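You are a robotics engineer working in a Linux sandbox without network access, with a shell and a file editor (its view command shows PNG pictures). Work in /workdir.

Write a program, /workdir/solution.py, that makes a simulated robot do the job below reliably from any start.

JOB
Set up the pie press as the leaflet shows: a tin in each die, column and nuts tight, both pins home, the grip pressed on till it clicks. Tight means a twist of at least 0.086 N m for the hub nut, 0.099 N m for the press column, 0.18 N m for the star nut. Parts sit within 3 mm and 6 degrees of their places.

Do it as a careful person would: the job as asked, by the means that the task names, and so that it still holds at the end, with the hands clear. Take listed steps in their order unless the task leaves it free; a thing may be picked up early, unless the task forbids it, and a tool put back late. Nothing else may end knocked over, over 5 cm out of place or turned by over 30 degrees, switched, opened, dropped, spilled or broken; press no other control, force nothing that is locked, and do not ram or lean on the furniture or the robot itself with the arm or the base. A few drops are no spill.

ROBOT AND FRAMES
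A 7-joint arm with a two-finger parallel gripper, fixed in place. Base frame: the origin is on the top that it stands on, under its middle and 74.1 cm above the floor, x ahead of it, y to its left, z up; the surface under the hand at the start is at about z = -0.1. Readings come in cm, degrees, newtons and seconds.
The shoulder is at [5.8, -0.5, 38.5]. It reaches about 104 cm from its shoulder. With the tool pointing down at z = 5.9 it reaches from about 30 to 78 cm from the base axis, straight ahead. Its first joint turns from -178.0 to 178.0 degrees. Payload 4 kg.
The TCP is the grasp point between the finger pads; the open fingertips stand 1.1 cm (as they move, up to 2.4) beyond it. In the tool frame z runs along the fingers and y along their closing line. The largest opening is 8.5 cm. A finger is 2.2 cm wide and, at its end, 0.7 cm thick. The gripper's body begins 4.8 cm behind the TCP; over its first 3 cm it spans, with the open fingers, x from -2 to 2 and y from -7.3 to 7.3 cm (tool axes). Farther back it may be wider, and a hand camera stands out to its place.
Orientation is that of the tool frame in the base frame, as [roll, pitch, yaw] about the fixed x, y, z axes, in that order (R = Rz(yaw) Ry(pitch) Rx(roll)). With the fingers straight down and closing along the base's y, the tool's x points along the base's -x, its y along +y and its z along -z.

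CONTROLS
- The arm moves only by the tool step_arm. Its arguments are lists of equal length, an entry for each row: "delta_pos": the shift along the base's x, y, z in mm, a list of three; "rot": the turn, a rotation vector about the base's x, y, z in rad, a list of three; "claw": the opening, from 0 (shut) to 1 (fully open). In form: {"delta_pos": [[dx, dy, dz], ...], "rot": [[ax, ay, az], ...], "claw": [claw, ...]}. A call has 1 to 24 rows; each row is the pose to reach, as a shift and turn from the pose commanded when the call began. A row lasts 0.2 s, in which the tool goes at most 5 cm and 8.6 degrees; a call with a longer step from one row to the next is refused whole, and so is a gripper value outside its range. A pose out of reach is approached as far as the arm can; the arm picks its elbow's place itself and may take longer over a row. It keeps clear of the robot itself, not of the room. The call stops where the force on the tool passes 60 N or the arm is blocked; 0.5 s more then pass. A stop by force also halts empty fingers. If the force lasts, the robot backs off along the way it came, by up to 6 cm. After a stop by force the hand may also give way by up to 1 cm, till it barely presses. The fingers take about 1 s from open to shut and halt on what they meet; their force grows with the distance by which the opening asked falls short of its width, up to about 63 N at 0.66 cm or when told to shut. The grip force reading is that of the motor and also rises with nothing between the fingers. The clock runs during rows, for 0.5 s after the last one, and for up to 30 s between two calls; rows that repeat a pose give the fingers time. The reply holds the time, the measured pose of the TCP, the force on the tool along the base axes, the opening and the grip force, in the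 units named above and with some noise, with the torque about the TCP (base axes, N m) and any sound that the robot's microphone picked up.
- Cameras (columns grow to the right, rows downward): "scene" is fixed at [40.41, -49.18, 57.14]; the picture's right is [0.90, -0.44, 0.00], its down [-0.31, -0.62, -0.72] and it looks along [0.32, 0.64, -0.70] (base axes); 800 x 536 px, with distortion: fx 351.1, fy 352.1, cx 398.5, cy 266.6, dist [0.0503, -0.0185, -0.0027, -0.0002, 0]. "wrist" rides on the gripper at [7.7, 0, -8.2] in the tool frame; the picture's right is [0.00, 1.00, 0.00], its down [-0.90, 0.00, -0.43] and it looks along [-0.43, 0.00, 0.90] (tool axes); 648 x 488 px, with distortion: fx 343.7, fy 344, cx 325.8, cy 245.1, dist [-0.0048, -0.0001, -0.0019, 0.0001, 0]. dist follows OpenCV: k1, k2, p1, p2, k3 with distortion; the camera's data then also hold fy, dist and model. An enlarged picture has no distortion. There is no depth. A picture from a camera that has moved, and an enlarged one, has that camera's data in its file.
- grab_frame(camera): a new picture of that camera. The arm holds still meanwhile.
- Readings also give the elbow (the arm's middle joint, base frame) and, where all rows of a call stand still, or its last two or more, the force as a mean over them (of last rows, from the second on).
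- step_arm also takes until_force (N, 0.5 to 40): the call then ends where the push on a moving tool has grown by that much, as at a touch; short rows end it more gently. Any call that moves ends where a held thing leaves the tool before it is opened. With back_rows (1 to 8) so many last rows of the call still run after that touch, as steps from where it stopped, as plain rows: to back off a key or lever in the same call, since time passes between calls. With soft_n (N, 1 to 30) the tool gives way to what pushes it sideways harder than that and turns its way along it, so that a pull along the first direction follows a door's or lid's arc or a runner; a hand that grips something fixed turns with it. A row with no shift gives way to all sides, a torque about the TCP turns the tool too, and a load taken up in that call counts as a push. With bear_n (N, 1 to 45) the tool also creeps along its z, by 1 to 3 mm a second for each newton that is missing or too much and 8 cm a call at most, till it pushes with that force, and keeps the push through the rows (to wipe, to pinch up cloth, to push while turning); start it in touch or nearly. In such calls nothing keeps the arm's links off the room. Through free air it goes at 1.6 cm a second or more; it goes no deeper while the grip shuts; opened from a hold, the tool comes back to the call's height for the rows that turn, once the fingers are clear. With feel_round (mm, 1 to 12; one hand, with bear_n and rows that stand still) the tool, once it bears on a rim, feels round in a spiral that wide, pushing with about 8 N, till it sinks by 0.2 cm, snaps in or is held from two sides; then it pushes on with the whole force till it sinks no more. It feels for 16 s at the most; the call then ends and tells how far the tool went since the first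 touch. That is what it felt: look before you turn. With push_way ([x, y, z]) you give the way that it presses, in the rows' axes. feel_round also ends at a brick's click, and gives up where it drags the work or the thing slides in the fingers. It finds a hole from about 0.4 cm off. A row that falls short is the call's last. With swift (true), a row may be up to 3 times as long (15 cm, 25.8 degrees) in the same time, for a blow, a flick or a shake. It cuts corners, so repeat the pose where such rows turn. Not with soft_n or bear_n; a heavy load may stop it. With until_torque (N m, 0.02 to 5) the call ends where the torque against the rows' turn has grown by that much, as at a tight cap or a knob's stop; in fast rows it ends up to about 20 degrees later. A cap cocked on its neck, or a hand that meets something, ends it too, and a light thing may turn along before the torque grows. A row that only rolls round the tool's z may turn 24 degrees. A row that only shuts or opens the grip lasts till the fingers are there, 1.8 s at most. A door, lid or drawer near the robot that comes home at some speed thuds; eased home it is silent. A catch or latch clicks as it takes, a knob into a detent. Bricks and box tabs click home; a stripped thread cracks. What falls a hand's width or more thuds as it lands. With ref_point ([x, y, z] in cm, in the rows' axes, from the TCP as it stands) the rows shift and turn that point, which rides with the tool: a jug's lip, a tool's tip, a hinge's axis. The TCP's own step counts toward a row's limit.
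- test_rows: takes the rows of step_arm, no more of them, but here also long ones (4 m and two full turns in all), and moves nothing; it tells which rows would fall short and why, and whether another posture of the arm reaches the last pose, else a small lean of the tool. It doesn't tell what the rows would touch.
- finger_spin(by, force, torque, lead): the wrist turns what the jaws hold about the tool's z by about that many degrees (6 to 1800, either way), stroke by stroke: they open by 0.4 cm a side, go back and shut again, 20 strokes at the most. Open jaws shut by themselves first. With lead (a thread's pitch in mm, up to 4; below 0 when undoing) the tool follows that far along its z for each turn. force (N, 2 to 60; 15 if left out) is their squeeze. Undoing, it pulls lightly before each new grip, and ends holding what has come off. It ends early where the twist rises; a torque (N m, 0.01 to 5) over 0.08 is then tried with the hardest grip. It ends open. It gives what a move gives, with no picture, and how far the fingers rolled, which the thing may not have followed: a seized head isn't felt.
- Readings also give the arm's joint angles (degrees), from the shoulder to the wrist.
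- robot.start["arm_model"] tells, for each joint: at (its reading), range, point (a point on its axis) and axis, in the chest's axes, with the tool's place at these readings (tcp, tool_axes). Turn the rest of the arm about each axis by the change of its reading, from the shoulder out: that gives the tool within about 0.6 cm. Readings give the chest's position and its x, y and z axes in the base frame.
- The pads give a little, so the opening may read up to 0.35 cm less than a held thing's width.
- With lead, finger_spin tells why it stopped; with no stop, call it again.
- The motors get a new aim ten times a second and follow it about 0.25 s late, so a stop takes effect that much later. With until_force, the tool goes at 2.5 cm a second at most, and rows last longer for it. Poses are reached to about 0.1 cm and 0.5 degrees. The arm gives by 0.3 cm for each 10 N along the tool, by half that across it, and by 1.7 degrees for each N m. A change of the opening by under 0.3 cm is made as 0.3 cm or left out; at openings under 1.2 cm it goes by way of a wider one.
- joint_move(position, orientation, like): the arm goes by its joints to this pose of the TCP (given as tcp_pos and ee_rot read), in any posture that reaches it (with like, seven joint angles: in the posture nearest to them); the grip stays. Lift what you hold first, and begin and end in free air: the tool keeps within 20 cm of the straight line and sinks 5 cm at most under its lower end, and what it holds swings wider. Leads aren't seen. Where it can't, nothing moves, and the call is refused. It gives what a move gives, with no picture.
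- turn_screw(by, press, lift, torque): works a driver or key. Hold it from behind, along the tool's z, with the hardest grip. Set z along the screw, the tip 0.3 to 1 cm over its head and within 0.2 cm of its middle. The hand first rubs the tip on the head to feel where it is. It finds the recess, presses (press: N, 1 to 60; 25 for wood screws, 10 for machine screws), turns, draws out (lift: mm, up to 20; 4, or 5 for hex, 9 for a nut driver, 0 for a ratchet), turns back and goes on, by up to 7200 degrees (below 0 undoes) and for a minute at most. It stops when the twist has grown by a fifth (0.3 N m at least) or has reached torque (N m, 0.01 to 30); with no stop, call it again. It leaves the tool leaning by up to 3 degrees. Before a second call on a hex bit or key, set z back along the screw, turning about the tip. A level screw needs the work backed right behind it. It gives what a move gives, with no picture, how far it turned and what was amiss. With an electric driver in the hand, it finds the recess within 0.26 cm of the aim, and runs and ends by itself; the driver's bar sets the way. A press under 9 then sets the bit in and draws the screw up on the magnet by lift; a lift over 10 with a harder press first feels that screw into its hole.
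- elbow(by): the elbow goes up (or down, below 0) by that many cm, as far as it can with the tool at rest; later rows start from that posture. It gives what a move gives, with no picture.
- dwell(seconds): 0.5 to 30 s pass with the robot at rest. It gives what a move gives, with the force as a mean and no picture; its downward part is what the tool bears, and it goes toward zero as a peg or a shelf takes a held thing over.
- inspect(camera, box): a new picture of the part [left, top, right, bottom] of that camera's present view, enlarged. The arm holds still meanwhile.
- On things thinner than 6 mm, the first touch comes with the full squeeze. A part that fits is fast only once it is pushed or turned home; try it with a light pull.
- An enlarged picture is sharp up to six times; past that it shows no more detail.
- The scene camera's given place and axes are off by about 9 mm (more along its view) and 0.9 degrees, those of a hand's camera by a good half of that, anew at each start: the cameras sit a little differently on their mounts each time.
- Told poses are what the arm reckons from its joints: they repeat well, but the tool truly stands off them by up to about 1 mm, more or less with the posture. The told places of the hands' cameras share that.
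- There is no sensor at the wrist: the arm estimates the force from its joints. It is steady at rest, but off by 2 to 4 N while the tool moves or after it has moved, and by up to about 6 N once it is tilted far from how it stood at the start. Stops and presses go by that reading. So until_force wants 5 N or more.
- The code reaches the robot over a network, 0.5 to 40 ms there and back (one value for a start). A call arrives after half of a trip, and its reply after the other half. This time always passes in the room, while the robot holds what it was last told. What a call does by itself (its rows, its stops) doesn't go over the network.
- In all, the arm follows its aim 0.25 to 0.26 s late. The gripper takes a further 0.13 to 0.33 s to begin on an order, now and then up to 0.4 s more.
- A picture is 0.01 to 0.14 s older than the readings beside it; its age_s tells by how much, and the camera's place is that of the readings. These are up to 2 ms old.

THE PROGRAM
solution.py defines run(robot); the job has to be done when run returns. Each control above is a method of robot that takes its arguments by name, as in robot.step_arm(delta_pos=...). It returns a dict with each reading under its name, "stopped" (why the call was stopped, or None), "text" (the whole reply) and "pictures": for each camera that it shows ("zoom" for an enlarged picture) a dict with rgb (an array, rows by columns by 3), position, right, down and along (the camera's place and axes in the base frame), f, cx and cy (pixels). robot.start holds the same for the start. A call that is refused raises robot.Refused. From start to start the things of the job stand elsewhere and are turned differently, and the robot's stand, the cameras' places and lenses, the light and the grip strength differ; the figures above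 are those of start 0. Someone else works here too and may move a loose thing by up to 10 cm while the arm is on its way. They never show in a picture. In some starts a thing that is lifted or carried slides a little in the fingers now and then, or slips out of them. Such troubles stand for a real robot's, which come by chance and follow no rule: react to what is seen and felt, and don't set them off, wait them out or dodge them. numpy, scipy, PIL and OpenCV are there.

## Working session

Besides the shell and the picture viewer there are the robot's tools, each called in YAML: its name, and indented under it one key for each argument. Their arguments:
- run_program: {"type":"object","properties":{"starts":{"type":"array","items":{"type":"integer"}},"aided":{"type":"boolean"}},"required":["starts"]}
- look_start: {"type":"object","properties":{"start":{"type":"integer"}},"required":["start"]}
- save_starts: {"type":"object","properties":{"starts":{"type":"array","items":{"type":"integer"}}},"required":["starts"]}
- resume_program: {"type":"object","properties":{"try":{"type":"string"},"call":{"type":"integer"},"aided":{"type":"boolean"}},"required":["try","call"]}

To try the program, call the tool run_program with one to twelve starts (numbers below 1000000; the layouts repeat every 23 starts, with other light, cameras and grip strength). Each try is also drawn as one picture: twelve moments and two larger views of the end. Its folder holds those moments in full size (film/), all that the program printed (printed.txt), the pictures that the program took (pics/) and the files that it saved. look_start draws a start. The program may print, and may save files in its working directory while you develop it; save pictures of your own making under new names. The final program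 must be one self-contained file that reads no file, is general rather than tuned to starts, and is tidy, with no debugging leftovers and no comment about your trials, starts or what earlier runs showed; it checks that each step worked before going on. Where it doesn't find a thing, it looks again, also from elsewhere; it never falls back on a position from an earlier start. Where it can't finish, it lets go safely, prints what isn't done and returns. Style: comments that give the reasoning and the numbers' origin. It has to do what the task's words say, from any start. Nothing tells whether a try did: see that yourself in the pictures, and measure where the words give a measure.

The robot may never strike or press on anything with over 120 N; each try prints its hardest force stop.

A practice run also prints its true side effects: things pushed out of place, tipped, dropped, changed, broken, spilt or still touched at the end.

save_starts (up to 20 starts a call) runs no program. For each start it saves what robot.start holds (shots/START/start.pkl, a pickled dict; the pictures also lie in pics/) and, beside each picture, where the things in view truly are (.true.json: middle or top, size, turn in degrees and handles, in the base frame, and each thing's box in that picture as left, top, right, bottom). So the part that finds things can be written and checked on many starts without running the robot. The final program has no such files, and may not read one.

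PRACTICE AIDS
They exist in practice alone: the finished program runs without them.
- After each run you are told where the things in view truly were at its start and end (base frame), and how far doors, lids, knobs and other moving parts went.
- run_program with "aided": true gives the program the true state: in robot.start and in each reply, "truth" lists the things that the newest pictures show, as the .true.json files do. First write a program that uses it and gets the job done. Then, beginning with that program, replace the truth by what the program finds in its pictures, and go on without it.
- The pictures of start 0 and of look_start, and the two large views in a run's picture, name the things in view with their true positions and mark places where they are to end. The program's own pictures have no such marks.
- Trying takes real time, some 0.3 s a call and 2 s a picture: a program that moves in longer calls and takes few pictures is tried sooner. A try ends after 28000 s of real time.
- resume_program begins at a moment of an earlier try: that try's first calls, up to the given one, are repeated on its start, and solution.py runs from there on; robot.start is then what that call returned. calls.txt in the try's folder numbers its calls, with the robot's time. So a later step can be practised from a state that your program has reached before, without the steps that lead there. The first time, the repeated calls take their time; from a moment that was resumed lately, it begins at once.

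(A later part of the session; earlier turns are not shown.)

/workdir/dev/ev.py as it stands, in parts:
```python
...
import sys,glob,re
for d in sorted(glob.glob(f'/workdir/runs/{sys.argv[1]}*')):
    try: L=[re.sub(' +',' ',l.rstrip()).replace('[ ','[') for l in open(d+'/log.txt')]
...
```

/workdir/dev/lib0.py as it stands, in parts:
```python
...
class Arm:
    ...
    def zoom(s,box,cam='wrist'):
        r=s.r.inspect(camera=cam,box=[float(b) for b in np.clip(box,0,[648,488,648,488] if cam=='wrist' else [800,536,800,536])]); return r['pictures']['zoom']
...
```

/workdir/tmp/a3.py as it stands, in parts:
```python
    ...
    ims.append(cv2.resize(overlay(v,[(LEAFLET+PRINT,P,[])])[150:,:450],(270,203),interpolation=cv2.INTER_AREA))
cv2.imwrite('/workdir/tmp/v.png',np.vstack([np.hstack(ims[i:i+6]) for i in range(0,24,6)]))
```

run_program:
  starts: [148,149,150,151,152,153,154,155,156,157,158,159]

```text
start 148: the program ran to its end; ended at 1634 s after 703 calls; force stops 0; side effects: none; picture: runs/037_start148/film.png
truly, at the start (base frame, cm): thrust washer middle [71.3, -23.5, 2.2], turned 131.0 degrees; turntable middle [80.4, -36.1, 3.8], turned 131.0 degrees; index pin middle [63.7, 10.4, 3.6], turned 131.0 degrees; pie die middle [98.2, -29.2, 2.6], turned 131.0 degrees; pie tin middle [47.3, 29.9, 2.4], turned 131.0 degrees; pie die middle [92.3, -22.4, 2.6], turned 131.0 degrees; pie tin middle [53.2, 23.1, 2.4], turned 131.0 degrees; pie die middle [86.4, -15.6, 2.6], turned 131.0 degrees; pie tin middle [59.1, 16.3, 2.4], turned 131.0 degrees; pie die middle [77.1, -17.1, 2.6], turned 131.0 degrees; pie tin middle [40.9, 24.3, 2.4], turned 131.0 degrees; column sleeve middle [39.0, 2.1, 4.4], turned 131.0 degrees; press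 punch middle [34.5, 18.7, 6.1], turned 131.0 degrees; press head middle [36.7, 10.1, 4.5], turned 131.0 degrees; press lever middle [52.1, 3.0, 2.8], turned 131.0 degrees; pivot pin middle [48.0, 17.7, 2.9], turned 21.0 degrees
truly, at the end (base frame, cm): turntable middle [63.1, -8.1, 5.1], turned 131.0 degrees; index pin middle [63.6, -1.1, 4.1], turned 131.0 degrees; pie die middle [59.6, -4.0, 4.8], turned 130.0 degrees; pie tin middle [67.3, -4.5, 5.8], turned 106.0 degrees; pie die middle [67.2, -4.5, 4.9], turned 71.0 degrees; pie tin middle [66.7, -12.1, 5.8], turned 72.0 degrees; pie die middle [66.7, -12.2, 4.8], turned 94.0 degrees; pie tin middle [59.0, -11.5, 5.7], turned 91.0 degrees; pie die middle [59.1, -11.6, 4.8], turned 54.0 degrees; pie tin middle [59.7, -4.0, 5.8], turned 71.0 degrees; column sleeve middle [54.3, -15.8, 7.0], turned -19.0 degrees; press punch middle [59.0, -11.6, 9.6], turned 96.0 degrees; press head middle [56.5, -13.8, 13.3], turned 131.0 degrees; press lever middle [59.3, -11.4, 15.2], turned 130.0 degrees; pivot pin middle [56.4, -13.4, 15.4], turned -140.0 degrees; hub nut middle [63.1, -8.0, 7.9], turned 142.0 degrees
Setback at the sleeve: the sleeve is not in the fingers.
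Setback at the turntable: the turntable is not in the fingers.
Setback at the tin 3: the tin 3 sits askew.
The pie press is set up.

start 149: the program ran to its end; ended at 1537 s after 640 calls; force stops 0; side effects: none; picture: runs/037_start149/film.png
truly, at the start (base frame, cm): thrust washer middle [70.8, -26.9, 2.4], turned 129.0 degrees; turntable middle [79.3, -40.0, 4.0], turned 129.0 degrees; index pin middle [64.7, 7.2, 3.7], turned 129.0 degrees; pie die middle [97.4, -33.8, 2.8], turned 129.0 degrees; pie tin middle [49.2, 27.5, 2.5], turned 129.0 degrees; pie die middle [91.8, -26.8, 2.8], turned 129.0 degrees; pie tin middle [54.8, 20.4, 2.5], turned 129.0 degrees; pie die middle [86.2, -19.7, 2.8], turned 129.0 degrees; pie tin middle [60.4, 13.4, 2.5], turned 129.0 degrees; pie die middle [76.8, -20.8, 2.8], turned 129.0 degrees; pie tin middle [42.5, 22.2, 2.5], turned 129.0 degrees; column sleeve middle [39.7, 0.1, 4.5], turned 129.0 degrees; press punch middle [35.9, 16.9, 6.3], turned 129.0 degrees; press head middle [37.8, 8.2, 4.6], turned 129.0 degrees; press lever middle [52.8, 0.3, 2.9], turned 129.0 degrees; pivot pin middle [49.4, 15.2, 3.0], turned 19.0 degrees
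truly, at the end (base frame, cm): turntable middle [63.3, -11.1, 5.3], turned 128.0 degrees; index pin middle [64.1, -4.2, 4.3], turned 93.0 degrees; pie die middle [60.0, -6.9, 5.0], turned 127.0 degrees; pie tin middle [67.6, -7.7, 6.0], turned 103.0 degrees; pie die middle [67.6, -7.8, 5.0], turned 63.0 degrees; pie tin middle [66.7, -15.4, 5.9], turned 68.0 degrees; pie die middle [66.7, -15.4, 5.0], turned 92.0 degrees; pie tin middle [59.1, -14.4, 5.9], turned 101.0 degrees; pie die middle [59.1, -14.4, 4.9], turned 28.0 degrees; pie tin middle [60.0, -6.9, 5.9], turned 72.0 degrees; column sleeve middle [54.1, -18.5, 7.1], turned 116.0 degrees; press punch middle [59.1, -14.5, 9.8], turned 89.0 degrees; press head middle [56.5, -16.6, 13.4], turned 128.0 degrees; press lever middle [59.4, -14.3, 15.3], turned 128.0 degrees; pivot pin middle [56.4, -16.1, 15.5], turned -142.0 degrees; hub nut middle [63.3, -11.1, 8.0], turned 141.0 degrees
Setback at the hub nut: the hub nut is not in the fingers.
Setback at the die 1: the die 1 is not in the fingers.
The pie press is set up.

start 150: the program ran to its end; ended at 1470 s after 601 calls; force stops 0; side effects: none; picture: runs/037_start150/film.png
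truly, at the start (base frame, cm): thrust washer middle [72.9, -22.3, 2.2], turned 133.0 degrees; turntable middle [82.3, -34.7, 3.8], turned 133.0 degrees; index pin middle [64.5, 11.3, 3.5], turned 133.0 degrees; pie die middle [99.9, -27.3, 2.6], turned 133.0 degrees; pie tin middle [47.6, 30.5, 2.3], turned 133.0 degrees; pie die middle [93.9, -20.7, 2.6], turned 133.0 degrees; pie tin middle [53.7, 23.8, 2.3], turned 133.0 degrees; pie die middle [87.8, -14.1, 2.6], turned 133.0 degrees; pie tin middle [59.8, 17.2, 2.3], turned 133.0 degrees; pie die middle [78.5, -15.8, 2.6], turned 133.0 degrees; pie tin middle [41.3, 24.7, 2.3], turned 133.0 degrees; column sleeve middle [40.0, 2.5, 4.3], turned 133.0 degrees; press punch middle [35.1, 19.0, 6.0], turned 133.0 degrees; press head middle [37.6, 10.4, 4.4], turned 133.0 degrees; press lever middle [53.1, 3.7, 2.7], turned 133.0 degrees; pivot pin middle [48.6, 18.3, 2.8], turned 23.0 degrees
truly, at the end (base frame, cm): turntable middle [64.4, -7.1, 5.1], turned 133.0 degrees; index pin middle [64.6, -0.1, 4.0], turned 133.0 degrees; pie die middle [60.7, -3.1, 4.7], turned 134.0 degrees; pie tin middle [68.3, -3.4, 5.7], turned 105.0 degrees; pie die middle [68.3, -3.5, 4.8], turned 63.0 degrees; pie tin middle [68.0, -11.0, 5.7], turned 84.0 degrees; pie die middle [68.0, -11.1, 4.8], turned -138.0 degrees; pie tin middle [60.3, -10.6, 5.7], turned 93.0 degrees; pie die middle [60.4, -10.7, 4.7], turned 54.0 degrees; pie tin middle [60.7, -3.2, 5.7], turned 71.0 degrees; column sleeve middle [55.7, -15.0, 6.9], turned 125.0 degrees; press punch middle [60.4, -10.7, 9.6], turned 94.0 degrees; press head middle [57.9, -13.0, 13.2], turned 133.0 degrees; press lever middle [60.6, -10.5, 15.1], turned 133.0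 degrees; pivot pin middle [57.8, -12.5, 15.2], turned -138.0 degrees; hub nut middle [64.4, -7.1, 7.8], turned 143.0 degrees
The pie press is set up.

start 151: the program ran to its end; ended at 1493 s after 630 calls; force stops 0; side effects: none; picture: runs/037_start151/film.png
truly, at the start (base frame, cm): thrust washer middle [72.1, -21.2, 1.5], turned 134.0 degrees; turntable middle [81.8, -33.4, 3.1], turned 134.0 degrees; index pin middle [62.7, 12.2, 2.9], turned 134.0 degrees; pie die middle [99.3, -25.5, 1.9], turned 134.0 degrees; pie tin middle [45.3, 30.8, 1.7], turned 134.0 degrees; pie die middle [93.0, -19.0, 1.9], turned 134.0 degrees; pie tin middle [51.6, 24.4, 1.7], turned 134.0 degrees; pie die middle [86.7, -12.6, 1.9], turned 134.0 degrees; pie tin middle [57.8, 17.9, 1.7], turned 134.0 degrees; pie die middle [77.5, -14.6, 1.9], turned 134.0 degrees; pie tin middle [39.2, 24.9, 1.7], turned 134.0 degrees; column sleeve middle [38.5, 2.6, 3.7], turned 134.0 degrees; press punch middle [33.1, 19.0, 5.4], turned 134.0 degrees; press head middle [35.8, 10.5, 3.8], turned 134.0 degrees; press lever middle [51.6, 4.2, 2.1], turned 134.0 degrees; pivot pin middle [46.7, 18.6, 2.2], turned 24.0 degrees
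truly, at the end (base frame, cm): turntable middle [63.1, -6.3, 4.4], turned 134.0 degrees; index pin middle [63.2, 0.8, 3.4], turned 134.0 degrees; pie die middle [59.4, -2.4, 4.1], turned 134.0 degrees; pie tin middle [67.1, -2.5, 5.1], turned 106.0 degrees; pie die middle [67.0, -2.5, 4.2], turned 74.0 degrees; pie tin middle [67.0, -10.1, 5.1], turned 83.0 degrees; pie die middle [66.9, -10.2, 4.1], turned 94.0 degrees; pie tin middle [59.4, -10.0, 5.0], turned 96.0 degrees; pie die middle [59.3, -10.0, 4.1], turned 66.0 degrees; pie tin middle [59.4, -2.4, 5.1], turned 76.0 degrees; column sleeve middle [54.6, -14.5, 6.3], turned 114.0 degrees; press punch middle [59.3, -10.0, 8.9], turned 94.0 degrees; press head middle [56.9, -12.3, 12.5], turned 134.0 degrees; press lever middle [59.5, -9.8, 14.5], turned 134.0 degrees; pivot pin middle [56.7, -11.9, 14.6], turned -135.0 degrees; hub nut middle [63.1, -6.2, 7.2], turned 155.0 degrees
Setback at the turntable: the turntable is not in the fingers.
The pie press is set up.

start 152: the program ran to its end; ended at 1451 s after 610 calls; force stops 0; side effects: none; picture: runs/037_start152/film.png
truly, at the start (base frame, cm): thrust washer middle [70.0, -21.3, 2.1], turned 133.0 degrees; turntable middle [79.5, -33.6, 3.7], turned 133.0 degrees; index pin middle [61.3, 12.3, 3.5], turned 133.0 degrees; pie die middle [97.1, -26.1, 2.5], turned 133.0 degrees; pie tin middle [44.3, 31.3, 2.3], turned 133.0 degrees; pie die middle [91.0, -19.5, 2.5], turned 133.0 degrees; pie tin middle [50.4, 24.7, 2.3], turned 133.0 degrees; pie die middle [84.8, -12.9, 2.5], turned 133.0 degrees; pie tin middle [56.5, 18.1, 2.3], turned 133.0 degrees; pie die middle [75.6, -14.7, 2.5], turned 133.0 degrees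; pie tin middle [38.1, 25.5, 2.3], turned 133.0 degrees; column sleeve middle [36.9, 3.3, 4.2], turned 133.0 degrees; press punch middle [31.8, 19.7, 6.0], turned 133.0 degrees; press head middle [34.4, 11.2, 4.4], turned 133.0 degrees; press lever middle [50.0, 4.5, 2.7], turned 133.0 degrees; pivot pin middle [45.4, 19.1, 2.8], turned 23.0 degrees
truly, at the end (base frame, cm): turntable middle [61.3, -6.1, 5.0], turned 133.0 degrees; index pin middle [61.7, 0.9, 4.0], turned 133.0 degrees; pie die middle [57.7, -2.2, 4.7], turned 132.0 degrees; pie tin middle [65.3, -2.5, 5.7], turned 103.0 degrees; pie die middle [65.4, -2.5, 4.8], turned 63.0 degrees; pie tin middle [65.1, -10.1, 5.6], turned 80.0 degrees; pie die middle [65.1, -10.1, 4.7], turned 69.0 degrees; pie tin middle [57.5, -9.9, 5.6], turned 96.0 degrees; pie die middle [57.4, -9.8, 4.6], turned 73.0 degrees; pie tin middle [57.7, -2.2, 5.6], turned 73.0 degrees; column sleeve middle [52.7, -14.2, 6.8], turned 115.0 degrees; press punch middle [57.5, -9.8, 9.5], turned 93.0 degrees; press head middle [55.0, -12.1, 13.1], turned 133.0 degrees; press lever middle [57.7, -9.6, 15.0], turned 132.0 degrees; pivot pin middle [54.8, -11.6, 15.2], turned -137.0 degrees; hub nut middle [61.4, -6.1, 7.7], turned 156.0 degrees
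The pie press is set up.

start 153: the program ran to its end; ended at 1420 s after 591 calls; force stops 0; side effects: none; picture: runs/037_start153/film.png
truly, at the start (base frame, cm): thrust washer middle [72.6, -18.1, 1.9], turned 136.0 degrees; turntable middle [82.7, -29.9, 3.5], turned 136.0 degrees; index pin middle [62.2, 15.0, 3.3], turned 136.0 degrees; pie die middle [99.9, -21.5, 2.3], turned 136.0 degrees; pie tin middle [44.2, 33.1, 2.1], turned 136.0 degrees; pie die middle [93.4, -15.3, 2.3], turned 136.0 degrees; pie tin middle [50.7, 26.9, 2.1], turned 136.0 degrees; pie die middle [86.9, -9.0, 2.3], turned 136.0 degrees; pie tin middle [57.1, 20.6, 2.1], turned 136.0 degrees; pie die middle [77.8, -11.3, 2.3], turned 136.0 degrees; pie tin middle [38.3, 27.0, 2.1], turned 136.0 degrees; column sleeve middle [38.3, 4.8, 4.1], turned 136.0 degrees; press punch middle [32.4, 20.9, 5.8], turned 136.0 degrees; press head middle [35.4, 12.5, 4.2], turned 136.0 degrees; press lever middle [51.3, 6.7, 2.5], turned 136.0 degrees; pivot pin middle [46.0, 21.0, 2.6], turned 26.0 degrees
truly, at the end (base frame, cm): turntable middle [63.2, -3.4, 4.8], turned 135.0 degrees; index pin middle [63.1, 3.6, 3.8], turned 135.0 degrees; pie die middle [59.3, 0.4, 4.5], turned 133.0 degrees; pie tin middle [67.0, 0.5, 5.5], turned 108.0 degrees; pie die middle [66.9, 0.5, 4.6], turned 76.0 degrees; pie tin middle [67.1, -7.1, 5.5], turned 83.0 degrees; pie die middle [67.1, -7.2, 4.5], turned 96.0 degrees; pie tin middle [59.4, -7.2, 5.4], turned 97.0 degrees; pie die middle [59.4, -7.2, 4.5], turned 70.0 degrees; pie tin middle [59.3, 0.4, 5.5], turned 76.0 degrees; column sleeve middle [54.9, -11.8, 6.7], turned 126.0 degrees; press punch middle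 [59.5, -7.3, 9.3], turned 96.0 degrees; press head middle [57.1, -9.6, 12.9], turned 135.0 degrees; press lever middle [59.7, -7.1, 14.8], turned 135.0 degrees; pivot pin middle [56.9, -9.2, 15.0], turned -135.0 degrees; hub nut middle [63.2, -3.3, 7.6], turned 149.0 degrees
The pie press is set up.

start 154: the program ran to its end; ended at 1484 s after 621 calls; force stops 0; side effects: none; picture: runs/037_start154/film.png
truly, at the start (base frame, cm): thrust washer middle [69.8, -23.8, 1.8], turned 132.0 degrees; turntable middle [79.1, -36.3, 3.4], turned 132.0 degrees; index pin middle [61.6, 9.9, 3.1], turned 132.0 degrees; pie die middle [96.8, -29.0, 2.2], turned 132.0 degrees; pie tin middle [44.9, 29.1, 1.9], turned 132.0 degrees; pie die middle [90.8, -22.4, 2.2], turned 132.0 degrees; pie tin middle [50.9, 22.5, 1.9], turned 132.0 degrees; pie die middle [84.7, -15.7, 2.2], turned 132.0 degrees; pie tin middle [56.9, 15.8, 1.9], turned 132.0 degrees; pie die middle [75.5, -17.4, 2.2], turned 132.0 degrees; pie tin middle [38.6, 23.4, 1.9], turned 132.0 degrees; column sleeve middle [37.1, 1.2, 3.9], turned 132.0 degrees; press punch middle [32.3, 17.7, 5.7], turned 132.0 degrees; press head middle [34.7, 9.1, 4.0], turned 132.0 degrees; press lever middle [50.2, 2.3, 2.3], turned 132.0 degrees; pivot pin middle [45.8, 16.9, 2.4], turned 22.0 degrees
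truly, at the end (base frame, cm): turntable middle [61.4, -8.5, 4.7], turned 132.0 degrees; index pin middle [61.7, -1.6, 3.7], turned 133.0 degrees; pie die middle [57.8, -4.6, 4.4], turned 131.0 degrees; pie tin middle [65.4, -4.9, 5.4], turned 94.0 degrees; pie die middle [65.4, -4.9, 4.5], turned 72.0 degrees; pie tin middle [65.1, -12.6, 5.3], turned 68.0 degrees; pie die middle [65.1, -12.6, 4.4], turned 95.0 degrees; pie tin middle [57.4, -12.2, 5.2], turned 88.0 degrees; pie die middle [57.4, -12.1, 4.3], turned 72.0 degrees; pie tin middle [57.8, -4.6, 5.3], turned 73.0 degrees; column sleeve middle [52.7, -16.4, 6.5], turned 109.0 degrees; press punch middle [57.4, -12.2, 9.1], turned 92.0 degrees; press head middle [54.9, -14.4, 12.8], turned 132.0 degrees; press lever middle [57.6, -12.0, 14.7], turned 132.0 degrees; pivot pin middle [54.8, -13.9, 14.9], turned -138.0 degrees; hub nut middle [61.4, -8.5, 7.4], turned 156.0 degrees
The pie press is set up.

start 155: the program ran to its end; ended at 1532 s after 646 calls; force stops 0; side effects: none; picture: runs/037_start155/film.png
truly, at the start (base frame, cm): thrust washer middle [74.3, -14.1, 1.7], turned 138.0 degrees; turntable middle [84.9, -25.5, 3.3], turned 138.0 degrees; index pin middle [62.4, 18.5, 3.1], turned 138.0 degrees; pie die middle [101.7, -16.3, 2.1], turned 138.0 degrees; pie tin middle [43.6, 35.8, 1.9], turned 138.0 degrees; pie die middle [95.0, -10.3, 2.1], turned 138.0 degrees; pie tin middle [50.4, 29.8, 1.9], turned 138.0 degrees; pie die middle [88.2, -4.4, 2.1], turned 138.0 degrees; pie tin middle [57.1, 23.8, 1.9], turned 138.0 degrees; pie die middle [79.2, -7.1, 2.1], turned 138.0 degrees; pie tin middle [38.0, 29.4, 1.9], turned 138.0 degrees; column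 sleeve middle [39.0, 7.1, 3.9], turned 138.0 degrees; press punch middle [32.4, 23.0, 5.6], turned 138.0 degrees; press head middle [35.7, 14.8, 4.0], turned 138.0 degrees; press lever middle [51.9, 9.7, 2.3], turned 138.0 degrees; pivot pin middle [45.9, 23.7, 2.4], turned 29.0 degrees
truly, at the end (base frame, cm): turntable middle [64.2, 0.1, 4.6], turned 138.0 degrees; index pin middle [63.8, 7.2, 3.6], turned 138.0 degrees; pie die middle [60.2, 3.7, 4.3], turned 137.0 degrees; pie tin middle [68.0, 4.2, 5.3], turned 112.0 degrees; pie die middle [67.9, 4.2, 4.3], turned 25.0 degrees; pie tin middle [68.3, -3.5, 5.3], turned 86.0 degrees; pie die middle [68.3, -3.5, 4.3], turned 99.0 degrees; pie tin middle [60.6, -3.8, 5.2], turned 98.0 degrees; pie die middle [60.7, -3.9, 4.3], turned 58.0 degrees; pie tin middle [60.2, 3.7, 5.3], turned 78.0 degrees; column sleeve middle [56.4, -8.7, 6.5], turned 119.0 degrees; press punch middle [60.7, -3.9, 9.1], turned 98.0 degrees; press head middle [58.5, -6.4, 12.8], turned 138.0 degrees; press lever middle [60.9, -3.7, 14.7], turned 138.0 degrees; pivot pin middle [58.2, -5.9, 14.8], turned -133.0 degrees; hub nut middle [64.2, 0.2, 7.4], turned 152.0 degrees
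Setback at the turntable: the turntable is not in the fingers.
Setback at the die 3: the die 3 is not in the fingers.
The pie press is set up.

start 156: the program ran to its end; ended at 1660 s after 707 calls; force stops 0; side effects: none; picture: runs/037_start156/film.png
truly, at the start (base frame, cm): thrust washer middle [69.8, -23.3, 1.6], turned 131.0 degrees; turntable middle [78.9, -35.9, 3.2], turned 131.0 degrees; index pin middle [62.2, 10.5, 2.9], turned 131.0 degrees; pie die middle [96.7, -29.0, 2.0], turned 131.0 degrees; pie tin middle [45.7, 30.1, 1.7], turned 131.0 degrees; pie die middle [90.8, -22.2, 2.0], turned 131.0 degrees; pie tin middle [51.7, 23.3, 1.7], turned 131.0 degrees; pie die middle [84.9, -15.4, 2.0], turned 131.0 degrees; pie tin middle [57.6, 16.5, 1.7], turned 131.0 degrees; pie die middle [75.6, -16.9, 2.0], turned 131.0 degrees; pie tin middle [39.3, 24.5, 1.7], turned 131.0 degrees; column sleeve middle [37.5, 2.3, 3.7], turned 131.0 degrees; press punch middle [32.9, 18.9, 5.4], turned 131.0 degrees; press head middle [35.2, 10.2, 3.8], turned 131.0 degrees; press lever middle [50.6, 3.1, 2.1], turned 131.0 degrees; pivot pin middle [46.5, 17.8, 2.2], turned 21.0 degrees
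truly, at the end (base frame, cm): turntable middle [61.6, -7.9, 4.4], turned 131.0 degrees; index pin middle [62.2, -0.9, 3.4], turned 131.0 degrees; pie die middle [58.1, -3.8, 4.1], turned 134.0 degrees; pie tin middle [65.7, -4.3, 5.1], turned 106.0 degrees; pie die middle [65.7, -4.4, 4.2], turned 9.0 degrees; pie tin middle [65.2, -11.9, 5.1], turned 77.0 degrees; pie die middle [65.2, -12.0, 4.1], turned 95.0 degrees; pie tin middle [57.6, -11.5, 5.1], turned 109.0 degrees; pie die middle [57.6, -11.4, 4.1], turned 67.0 degrees; pie tin middle [58.1, -3.8, 5.1], turned 74.0 degrees; column sleeve middle [52.8, -15.6, 6.3], turned 127.0 degrees; press punch middle [57.6, -11.4, 9.0], turned 91.0 degrees; press head middle [55.1, -13.6, 12.6], turned 131.0 degrees; press lever middle [57.9, -11.3, 14.5], turned 129.0 degrees; pivot pin middle [54.9, -13.2, 14.5], turned -131.0 degrees; hub nut middle [61.7, -7.8, 7.2], turned 155.0 degrees
Setback at the die 3: the die 3 is not in the fingers.
Setback at the lever: the lever is not in the fingers.
The pie press is set up.

start 157: the program ran to its end; ended at 1415 s after 594 calls; force stops 0; side effects: none; picture: runs/037_start157/film.png
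truly, at the start (base frame, cm): thrust washer middle [73.6, -12.0, 1.6], turned 140.0 degrees; turntable middle [84.4, -23.2, 3.2], turned 140.0 degrees; index pin middle [61.0, 20.3, 2.9], turned 140.0 degrees; pie die middle [101.0, -13.6, 2.0], turned 140.0 degrees; pie tin middle [41.9, 37.2, 1.7], turned 140.0 degrees; pie die middle [94.2, -7.8, 2.0], turned 140.0 degrees; pie tin middle [48.8, 31.4, 1.7], turned 140.0 degrees; pie die middle [87.3, -2.0, 2.0], turned 140.0 degrees; pie tin middle [55.6, 25.6, 1.7], turned 140.0 degrees; pie die middle [78.3, -4.9, 2.0], turned 140.0 degrees; pie tin middle [36.4, 30.8, 1.7], turned 140.0 degrees; column sleeve middle [37.9, 8.5, 3.7], turned 140.0 degrees; press punch middle [30.9, 24.3, 5.4], turned 140.0 degrees; press head middle [34.4, 16.1, 3.8], turned 140.0 degrees; press lever middle [50.7, 11.3, 2.1], turned 140.0 degrees; pivot pin middle [44.4, 25.2, 2.2], turned 30.0 degrees
truly, at the end (base frame, cm): turntable middle [63.2, 2.1, 4.4], turned 140.0 degrees; index pin middle [62.7, 9.1, 3.4], turned 140.0 degrees; pie die middle [59.1, 5.5, 4.2], turned 140.0 degrees; pie tin middle [66.7, 6.2, 5.1], turned 111.0 degrees; pie die middle [66.7, 6.1, 4.2], turned 73.0 degrees; pie tin middle [67.3, -1.5, 5.1], turned 89.0 degrees; pie die middle [67.4, -1.4, 4.1], turned 89.0 degrees; pie tin middle [59.7, -2.1, 5.1], turned 88.0 degrees; pie die middle [59.8, -2.0, 4.1], turned 74.0 degrees; pie tin middle [59.1, 5.6, 5.1], turned 82.0 degrees; column sleeve middle [55.6, -6.9, 6.3], turned 125.0 degrees; press punch middle [59.7, -2.0, 9.0], turned 99.0 degrees; press head middle [57.6, -4.6, 12.6], turned 139.0 degrees; press lever middle [59.9, -1.8, 14.5], turned 139.0 degrees; pivot pin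 middle [57.4, -4.2, 14.6], turned -131.0 degrees; hub nut middle [63.2, 2.1, 7.2], turned 151.0 degrees
The pie press is set up.

start 158: the program ran to its end; ended at 1429 s after 602 calls; force stops 0; side effects: none; picture: runs/037_start158/film.png
truly, at the start (base frame, cm): thrust washer middle [71.9, -16.5, 1.7], turned 137.0 degrees; turntable middle [82.3, -28.1, 3.3], turned 137.0 degrees; index pin middle [60.7, 16.4, 3.1], turned 137.0 degrees; pie die middle [99.2, -19.3, 2.1], turned 137.0 degrees; pie tin middle [42.3, 34.0, 1.9], turned 137.0 degrees; pie die middle [92.6, -13.2, 2.1], turned 137.0 degrees; pie tin middle [48.9, 27.9, 1.9], turned 137.0 degrees; pie die middle [86.0, -7.0, 2.1], turned 137.0 degrees; pie tin middle [55.5, 21.8, 1.9], turned 137.0 degrees; pie die middle [76.9, -9.5, 2.1], turned 137.0 degrees; pie tin middle [36.5, 27.8, 1.9], turned 137.0 degrees; column sleeve middle [37.0, 5.5, 3.9], turned 137.0 degrees; press punch middle [30.7, 21.5, 5.6], turned 137.0 degrees; press head middle [33.9, 13.2, 4.0], turned 137.0 degrees; press lever middle [50.0, 7.8, 2.3], turned 137.0 degrees; pivot pin middle [44.3, 21.9, 2.4], turned 27.0 degrees
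truly, at the end (base frame, cm): turntable middle [62.1, -2.0, 4.6], turned 138.0 degrees; index pin middle [61.8, 5.0, 3.6], turned 138.0 degrees; pie die middle [58.1, 1.6, 4.3], turned 135.0 degrees; pie tin middle [65.7, 2.0, 5.3], turned 110.0 degrees; pie die middle [65.7, 1.9, 4.4], turned 72.0 degrees; pie tin middle [66.2, -5.7, 5.3], turned 81.0 degrees; pie die middle [66.1, -5.7, 4.3], turned 101.0 degrees; pie tin middle [58.5, -6.0, 5.2], turned 95.0 degrees; pie die middle [58.5, -6.0, 4.3], turned 74.0 degrees; pie tin middle [58.1, 1.7, 5.3], turned 81.0 degrees; column sleeve middle [54.1, -10.7, 6.5], turned 122.0 degrees; press punch middle [58.4, -6.0, 9.2], turned 99.0 degrees; press head middle [56.1, -8.4, 12.7], turned 138.0 degrees; press lever middle [58.7, -5.8, 14.7], turned 136.0 degrees; pivot pin middle [56.0, -8.0, 14.8], turned -133.0 degrees; hub nut middle [62.1, -2.0, 7.4], turned 158.0 degrees
The pie press is set up.

start 159: the program ran to its end; ended at 1426 s after 592 calls; force stops 0; side effects: none; picture: runs/037_start159/film.png
truly, at the start (base frame, cm): thrust washer middle [74.5, -15.7, 2.0], turned 138.0 degrees; turntable middle [84.9, -27.2, 3.6], turned 138.0 degrees; index pin middle [63.0, 17.0, 3.4], turned 138.0 degrees; pie die middle [101.9, -18.3, 2.4], turned 138.0 degrees; pie tin middle [44.5, 34.6, 2.2], turned 138.0 degrees; pie die middle [95.2, -12.2, 2.4], turned 138.0 degrees; pie tin middle [51.2, 28.5, 2.2], turned 138.0 degrees; pie die middle [88.6, -6.2, 2.4], turned 138.0 degrees; pie tin middle [57.8, 22.5, 2.2], turned 138.0 degrees; pie die middle [79.5, -8.7, 2.4], turned 138.0 degrees; pie tin middle [38.8, 28.3, 2.2], turned 138.0 degrees; column sleeve middle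 [39.5, 6.0, 4.1], turned 138.0 degrees; press punch middle [33.1, 22.0, 5.9], turned 138.0 degrees; press head middle [36.3, 13.7, 4.3], turned 138.0 degrees; press lever middle [52.4, 8.4, 2.6], turned 138.0 degrees; pivot pin middle [46.6, 22.5, 2.7], turned 28.0 degrees
truly, at the end (base frame, cm): turntable middle [64.6, -1.3, 4.9], turned 137.0 degrees; index pin middle [64.3, 5.7, 3.9], turned 137.0 degrees; pie die middle [60.6, 2.3, 4.6], turned 135.0 degrees; pie tin middle [68.2, 2.7, 5.6], turned 111.0 degrees; pie die middle [68.2, 2.7, 4.6], turned 70.0 degrees; pie tin middle [68.6, -4.9, 5.5], turned 83.0 degrees; pie die middle [68.6, -5.0, 4.6], turned 102.0 degrees; pie tin middle [60.9, -5.3, 5.5], turned 96.0 degrees; pie die middle [60.9, -5.3, 4.6], turned 45.0 degrees; pie tin middle [60.6, 2.4, 5.5], turned 82.0 degrees; column sleeve middle [56.7, -10.0, 6.7], turned 126.0 degrees; press punch middle [61.0, -5.3, 9.4], turned 97.0 degrees; press head middle [58.7, -7.8, 13.0], turned 137.0 degrees; press lever middle [61.3, -5.2, 14.9], turned 135.0 degrees; pivot pin middle [58.6, -7.3, 15.0], turned -133.0 degrees; hub nut middle [64.6, -1.3, 7.6], turned 149.0 degrees
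The pie press is set up.
```

```bash
cd /workdir && ls runs/037_start156 | grep -v '^[ov][0-9]\|^state\|^pair'; ls runs/037_start156/film; cat > dev/ends.py <<'E'
# ends.py RUN: montage of the end views (crop round the press) of a batch
import sys,glob,cv2,numpy as np
ims=[]
for d in sorted(glob.glob(f'/workdir/runs/{sys.argv[1]}*')):
    im=cv2.imread(d+'/film.png')[600:,693:1226]; cv2.putText(im,d[-8:],(4,390),0,.7,(0,0,255),2); ims.append(im)
while len(ims)%4: ims.append(ims[0]*0)
cv2.imwrite('/workdir/tmp/v.png',np.vstack([np.hstack(ims[i:i+4]) for i in range(0,len(ims),4)]))
E
python3 dev/ev.py 037 > tmp/ev.txt; wc tmp/ev.txt; cut -c1-150 tmp/ev.txt | head -120
```

```text
calls.txt
film
film.png
log.txt
pics
printed.txt
solution.py
00_0s.png
01_34s.png
02_66s.png
03_199s.png
04_250s.png
05_313s.png
06_510s.png
07_668s.png
08_825s.png
09_1023s.png
10_1330s.png
11_1660s.png
 106 1323 6903 tmp/ev.txt
## 037_start148 END real 2240
 h2 column [0.45, 0.77, 0.52] [-0.11 -0.03 -0.02 -0.03 0.57 0. ] WIDE [-0.05 -0.04 1.25 -0.18 -0.28 -0. ]
 !call 72 step_arm {row 5: the held thing left the tool'} [19.9, 40.5, 33.4, 122.0, -44.3, 30.8, 72.8] [32.21, 8.8, 70.2]
PRINT Setback at the sleeve: the sleeve is not in the fingers.
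SEARCH sleeve call 83 lost [17.82 11.56 4.49] ax[-0. -0. 1.]
 FOUND sleeve [18.96 6.13 -0.16] ax[-0.97 -0.25 0. ]
 s15 sleeve [0.54, 0.7] [0.05 -0.02 0. 0. 0. 0.03] WIDE [-0.19 0.09 -0.31 1.21 0.37 -0.28]
 h16 sleeve [0.56, 0.76, 0.71] [-0.01 0. -0.06 -0. -0.15 -0.01] WIDE [0.11 0.01 -0.25 -0.08 1.14 -0.27]
 !call 106 step_arm {'OOR': 'row 4 (row 4: joint 4, 5 at its end; short by 1.2 cm and 7.0 degrees)'} [55.6, 74.8, 72.5, 144.9, -175.1, 45.0, 100.1] [2
NOTE unwind 18 [55 74 72 144 -175 45 100]
NOTE refused joint_move it found no way there; nothing moved
 !call 123 elbow {'OOR': 'row 1'} [-17.4, 24.3, -38.2, 110.7, -128.9, -46.6, 175.0] [21.99, -5.7, 77.01]
 !call 125 elbow {'OOR': 'row 1'} [-36.3, 57.5, -95.1, 100.3, -106.0, -92.9, 175.2] [33.59, -21.8, 61.59]
 !call 126 step_arm {'OOR': 'row 2 (row 2: joint 6, 7 at its end; short by 1.1 cm and 5.0 degrees)'} [-29.8, 74.4, -115.3, 97.4, -94.9, -117.1, 175.2]
NOTE unwind 18 [-29 74 -115 97 -94 -117 175]
 !call 127 step_arm {'OOR': 'row 1 (row 1: joint 6, 7 at its end; short by 1.1 cm and 0.0 degrees)'} [-29.7, 73.2, -115.7, 96.5, -95.8, -117.5, 175.6]
 !call 171 step_arm {row 6: the held thing left the tool'} [-39.2, 70.1, -32.2, 93.3, -26.5, -42.8, 44.9] [36.21, -25.4, 53.09]
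PRINT Setback at the turntable: the turntable is not in the fingers.
SEARCH turntable call 183 lost [-24.63 4.18 5.17] ax[0. 0. 1.]
 FOUND turntable [-28.56 4.69 0.6 ] ax[0.08 -0.02 1. ]
NOTE unwind 60 [0 79 42 44 -58 33 21]
 h89 tin 3 [0.31, 0.74, 0.72, 0.78] [-0.03 0.01 0. 0.06 0.19 0. ] WIDE [-0.02 -0. -0.11 4.12 -0.2 0.05]
PRINT Setback at the tin 3: the tin 3 sits askew.
SEARCH tin 3 call 469 lost [-0.15 -5.66 2.73] ax[-0. -0. 1.]
 FOUND tin 3 [-0.15 -5.62 2.71] ax[-0. -0. 1.]
 h106 punch [0.24, 0.81, 0.4] [0.07 0. 0.01 -0.06 0.08 0. ] WIDE [0.01 -0. 1.54 -0.31 0.01 0. ]
PRINT The pie press is set up.
## 037_start149 END real 2198
NOTE unwind 60 [-43 73 -29 84 -24 -34 45]
 !call 152 step_arm {row 7: the held thing left the tool'} [-13.7, 73.4, 42.8, 51.0, -44.7, 68.4, 57.3] [45.11, -10.19, 50.1]
PRINT Setback at the hub nut: the hub nut is not in the fingers.
SEARCH hub nut call 163 lost [-17. 11.55 2.23] ax[0. 0. 1.]
 FOUND hub nut [-16.9 11.52 -0.97] ax[-0.01 0.01 1. ]
 !call 233 step_arm {row 7: the held thing left the tool'} [-6.5, 76.8, 25.7, 33.5, -17.8, 66.4, 128.6] [46.71, -5.2, 47.81]
PRINT Setback at the die 1: the die 1 is not in the fingers.
SEARCH die 1 call 244 lost [-15.97 -4.38 2.4 ] ax[-0. -0. 1.]
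 FOUND die 1 [-15.96 -4.76 -0.41] ax[-0. 0. 1.]
 s134 grip [0.71, 0.84] [0.03 0.01 -0. -0. -0. -0.23] WIDE [0.03 0.01 0.02 -2.84 0.09 -0.02]
PRINT The pie press is set up.
## 037_start150 END real 2149
NOTE unwind 60 [-39 73 -29 83 -24 -34 45]
NOTE unwind 60 [-5 76 28 50 -68 25 51]
PRINT The pie press is set up.
## 037_start151 END real 2141
 !call 123 step_arm {row 6: the held thing left the tool'} [-38.3, 71.5, -33.7, 92.5, -25.5, -42.5, 46.3] [36.89, -25.08, 52.1]
PRINT Setback at the turntable: the turntable is not in the fingers.
SEARCH turntable call 135 lost [-24.63 4.22 5.29] ax[-0. 0. 1.]
 FOUND turntable [-28.29 5.01 0.63] ax[0.07 -0.01 1. ]
NOTE unwind 60 [1 79 41 45 -60 33 23]
 h96 head [0.58, 0.7, 0.7, 0.7] [0.06 0. 0.1 -0.02 0.41 -0. ] WIDE [-0.02 0. 0.25 -0.07 1.67 -0.02]
PRINT The pie press is set up.
## 037_start152 END real 2126
 s45 die 2 [0.1, 0.09] [-0.13 -0.44 0. 0. 0. 0. ] NONE [0.68 0.54 0.38 8.34 -8.68 0.01]
SEARCH die 2 call 225 lost [-21. -12.5 -0.4] ax[0. 0. 1.]
 FOUND die 2 [-13.23 -13.81 -0.4 ] ax[-0. 0. 1.]
PRINT The pie press is set up.
## 037_start153 END real 2058
 s44 die 1 [0.63, 0.85] [0.17 0.05 -0.08 0.07 -0.07 2.77] WIDE [0.04 -0.04 -0.23 1.16 -1.21 2.72]
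NOTE unwind 60 [4 78 41 46 -59 32 23]
 h59 die 4 [0.74, 0.83] [-0.04 0. 0.05 0.01 -1.42 0.01] WIDE [-0.02 0. 0.06 0.05 -3.19 0.09]
 s126 grip [0.68, 0.85] [0.05 0.01 0. 0. 0. -0.3 ] WIDE [0.04 0. 0. -2.73 1.01 -0.05]
PRINT The pie press is set up.
## 037_start154 END real 2148
NOTE unwind 60 [-27 83 -25 51 -45 -12 69]
 s68 tin 2 [0.16, 0.18] [-0.27 0.44 0. 0. 0. -0. ] NONE [0.64 0.7 -0.05 1.89 -9.52 0.74]
SEARCH tin 2 call 341 lost [30.01 -13. -0.67] ax[0. 0. 1.]
 FOUND tin 2 [21.12 -9.69 -0.67] ax[0. 0. 1.]
PRINT The pie press is set up.
## 037_start155 END real 2145
 !call 123 step_arm {row 6: the held thing left the tool'} [-29.0, 68.9, -30.5, 93.9, -28.4, -43.1, 43.1] [39.9, -19.5, 53.9]
PRINT Setback at the turntable: the turntable is not in the fingers.
SEARCH turntable call 135 lost [-23.61 4.09 5.89] ax[-0. 0. 1.]
 FOUND turntable [-27.7 4.64 0.59] ax[0.07 -0.01 1. ]
 !call 293 step_arm {row 1: the held thing left the tool'} [22.9, 76.4, 50.2, 63.8, -59.4, 29.8, 2.7] [44.09, 15.3, 47.88]
PRINT Setback at the die 3: the die 3 is not in the fingers.
SEARCH die 3 call 305 lost [-18.71 -9.74 2.68] ax[-0.12 -0.02 0.99]
 FOUND die 3 [-18.71 -9.76 -0.41] ax[-0. -0. 1.]
PRINT The pie press is set up.
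## 037_start156 END real 2433
 h41 die 1 [0.2, 0.8, 0.79] [-0.09 0.01 0. 0. 0.03 -0. ] WIDE [0.09 0.01 0.69 0.05 3.91 -0.01]
 !call 266 step_arm {row 7: the held thing left the tool'} [17.4, 77.8, 55.6, 63.1, -58.0, 36.2, -7.5] [45.6, 11.5, 46.79]
 !call 267 step_arm {row 2: the held thing left the tool'} [17.4, 77.8, 55.5, 63.1, -58.0, 36.2, -7.5] [45.6, 11.5, 46.79]
PRINT Setback at the die 3: the die 3 is not in the fingers.
SEARCH die 3 call 278 lost [-18.73 -9.7 2.73] ax[-0.08 0. 1. ]
 FOUND die 3 [-17.93 -9.8 -0.41] ax[-0. 0. 1.]
SEARCH die 4 call 296 lost [-39. -12.5 -0.41] ax[0. 0. 1.]
 FOUND die 4 [-39.09 -12.29 -0.41] ax[0. -0. 1.]
NOTE unwind 60 [-21 81 -14 51 -51 -13 60]
 s75 tin 1 [0.25, 0.3] [0.45 0.48 0. 0. 0. 0. ] NONE [0.25 0.63 0.7 -6.75 -2.07 -3.74]
SEARCH tin 1 call 380 lost [21.01 -13. -0.67] ax[0. 0. 1.]
 FOUND tin 1 [16.71 -10.66 -0.67] ax[-0. 0. 1.]
 !call 552 step_arm {row 6: the held thing left the tool'} [18.1, 48.2, 35.2, 102.0, -39.0, 42.7, 79.5] [36.2, 9.2, 66.3]
PRINT Setback at the lever: the lever is not in the fingers.
SEARCH lever call 563 lost [9.02 2.6 7.56] ax[0. 0.01 1. ]
 FOUND lever [11.77 2.61 -1.05] ax[-0. 0. 1.]
PRINT The pie press is set up.
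## 037_start157 END real 2015
NOTE unwind 60 [4 77 32 47 -60 31 39]
NOTE unwind 60 [-14 82 -19 49 -52 -12 67]
 s126 grip [0.76, 0.83] [-0. -0.04 0. 0. 0. -0.1 ] WIDE [-0.01 -0.04 -0.03 -3.27 -1.88 0.1 ]
PRINT The pie press is set up.
## 037_start158 END real 2147
PRINT The pie press is set up.
## 037_start159 END real 2102
NOTE unwind 60 [0 76 28 50 -66 25 49]
PRINT The pie press is set up.
```

```bash
cd /workdir && cat > dev/ends.py <<'E'
# ends.py RUN: montage of the last picture that the program took in each try
import sys,glob,cv2,numpy as np
ims=[]
for d in sorted(glob.glob(f'/workdir/runs/{sys.argv[1]}*')):
    f=sorted(glob.glob(d+'/o*.jpg')) or sorted(glob.glob(d+'/pics/*zoom.png'))
    im=cv2.resize(cv2.imread(f[-1]),(432,325),interpolation=cv2.INTER_AREA); cv2.putText(im,d[-8:]+' '+f[-1].split('/')[-1],(4,18),0,.55,(0,255,255),1,cv2.LINE_AA); ims.append(im)
while len(ims)%4: ims.append(ims[0]*0)
cv2.imwrite('/workdir/tmp/v.png',np.vstack([np.hstack(ims[i:i+4]) for i in range(0,len(ims),4)]))
E
python3 dev/ends.py 037; ls runs/037_start156/pics | tail -3; ls runs/037_start156/pics | wc -l
```

```text
749_zoom.png
751_zoom.json
751_zoom.png
410
```

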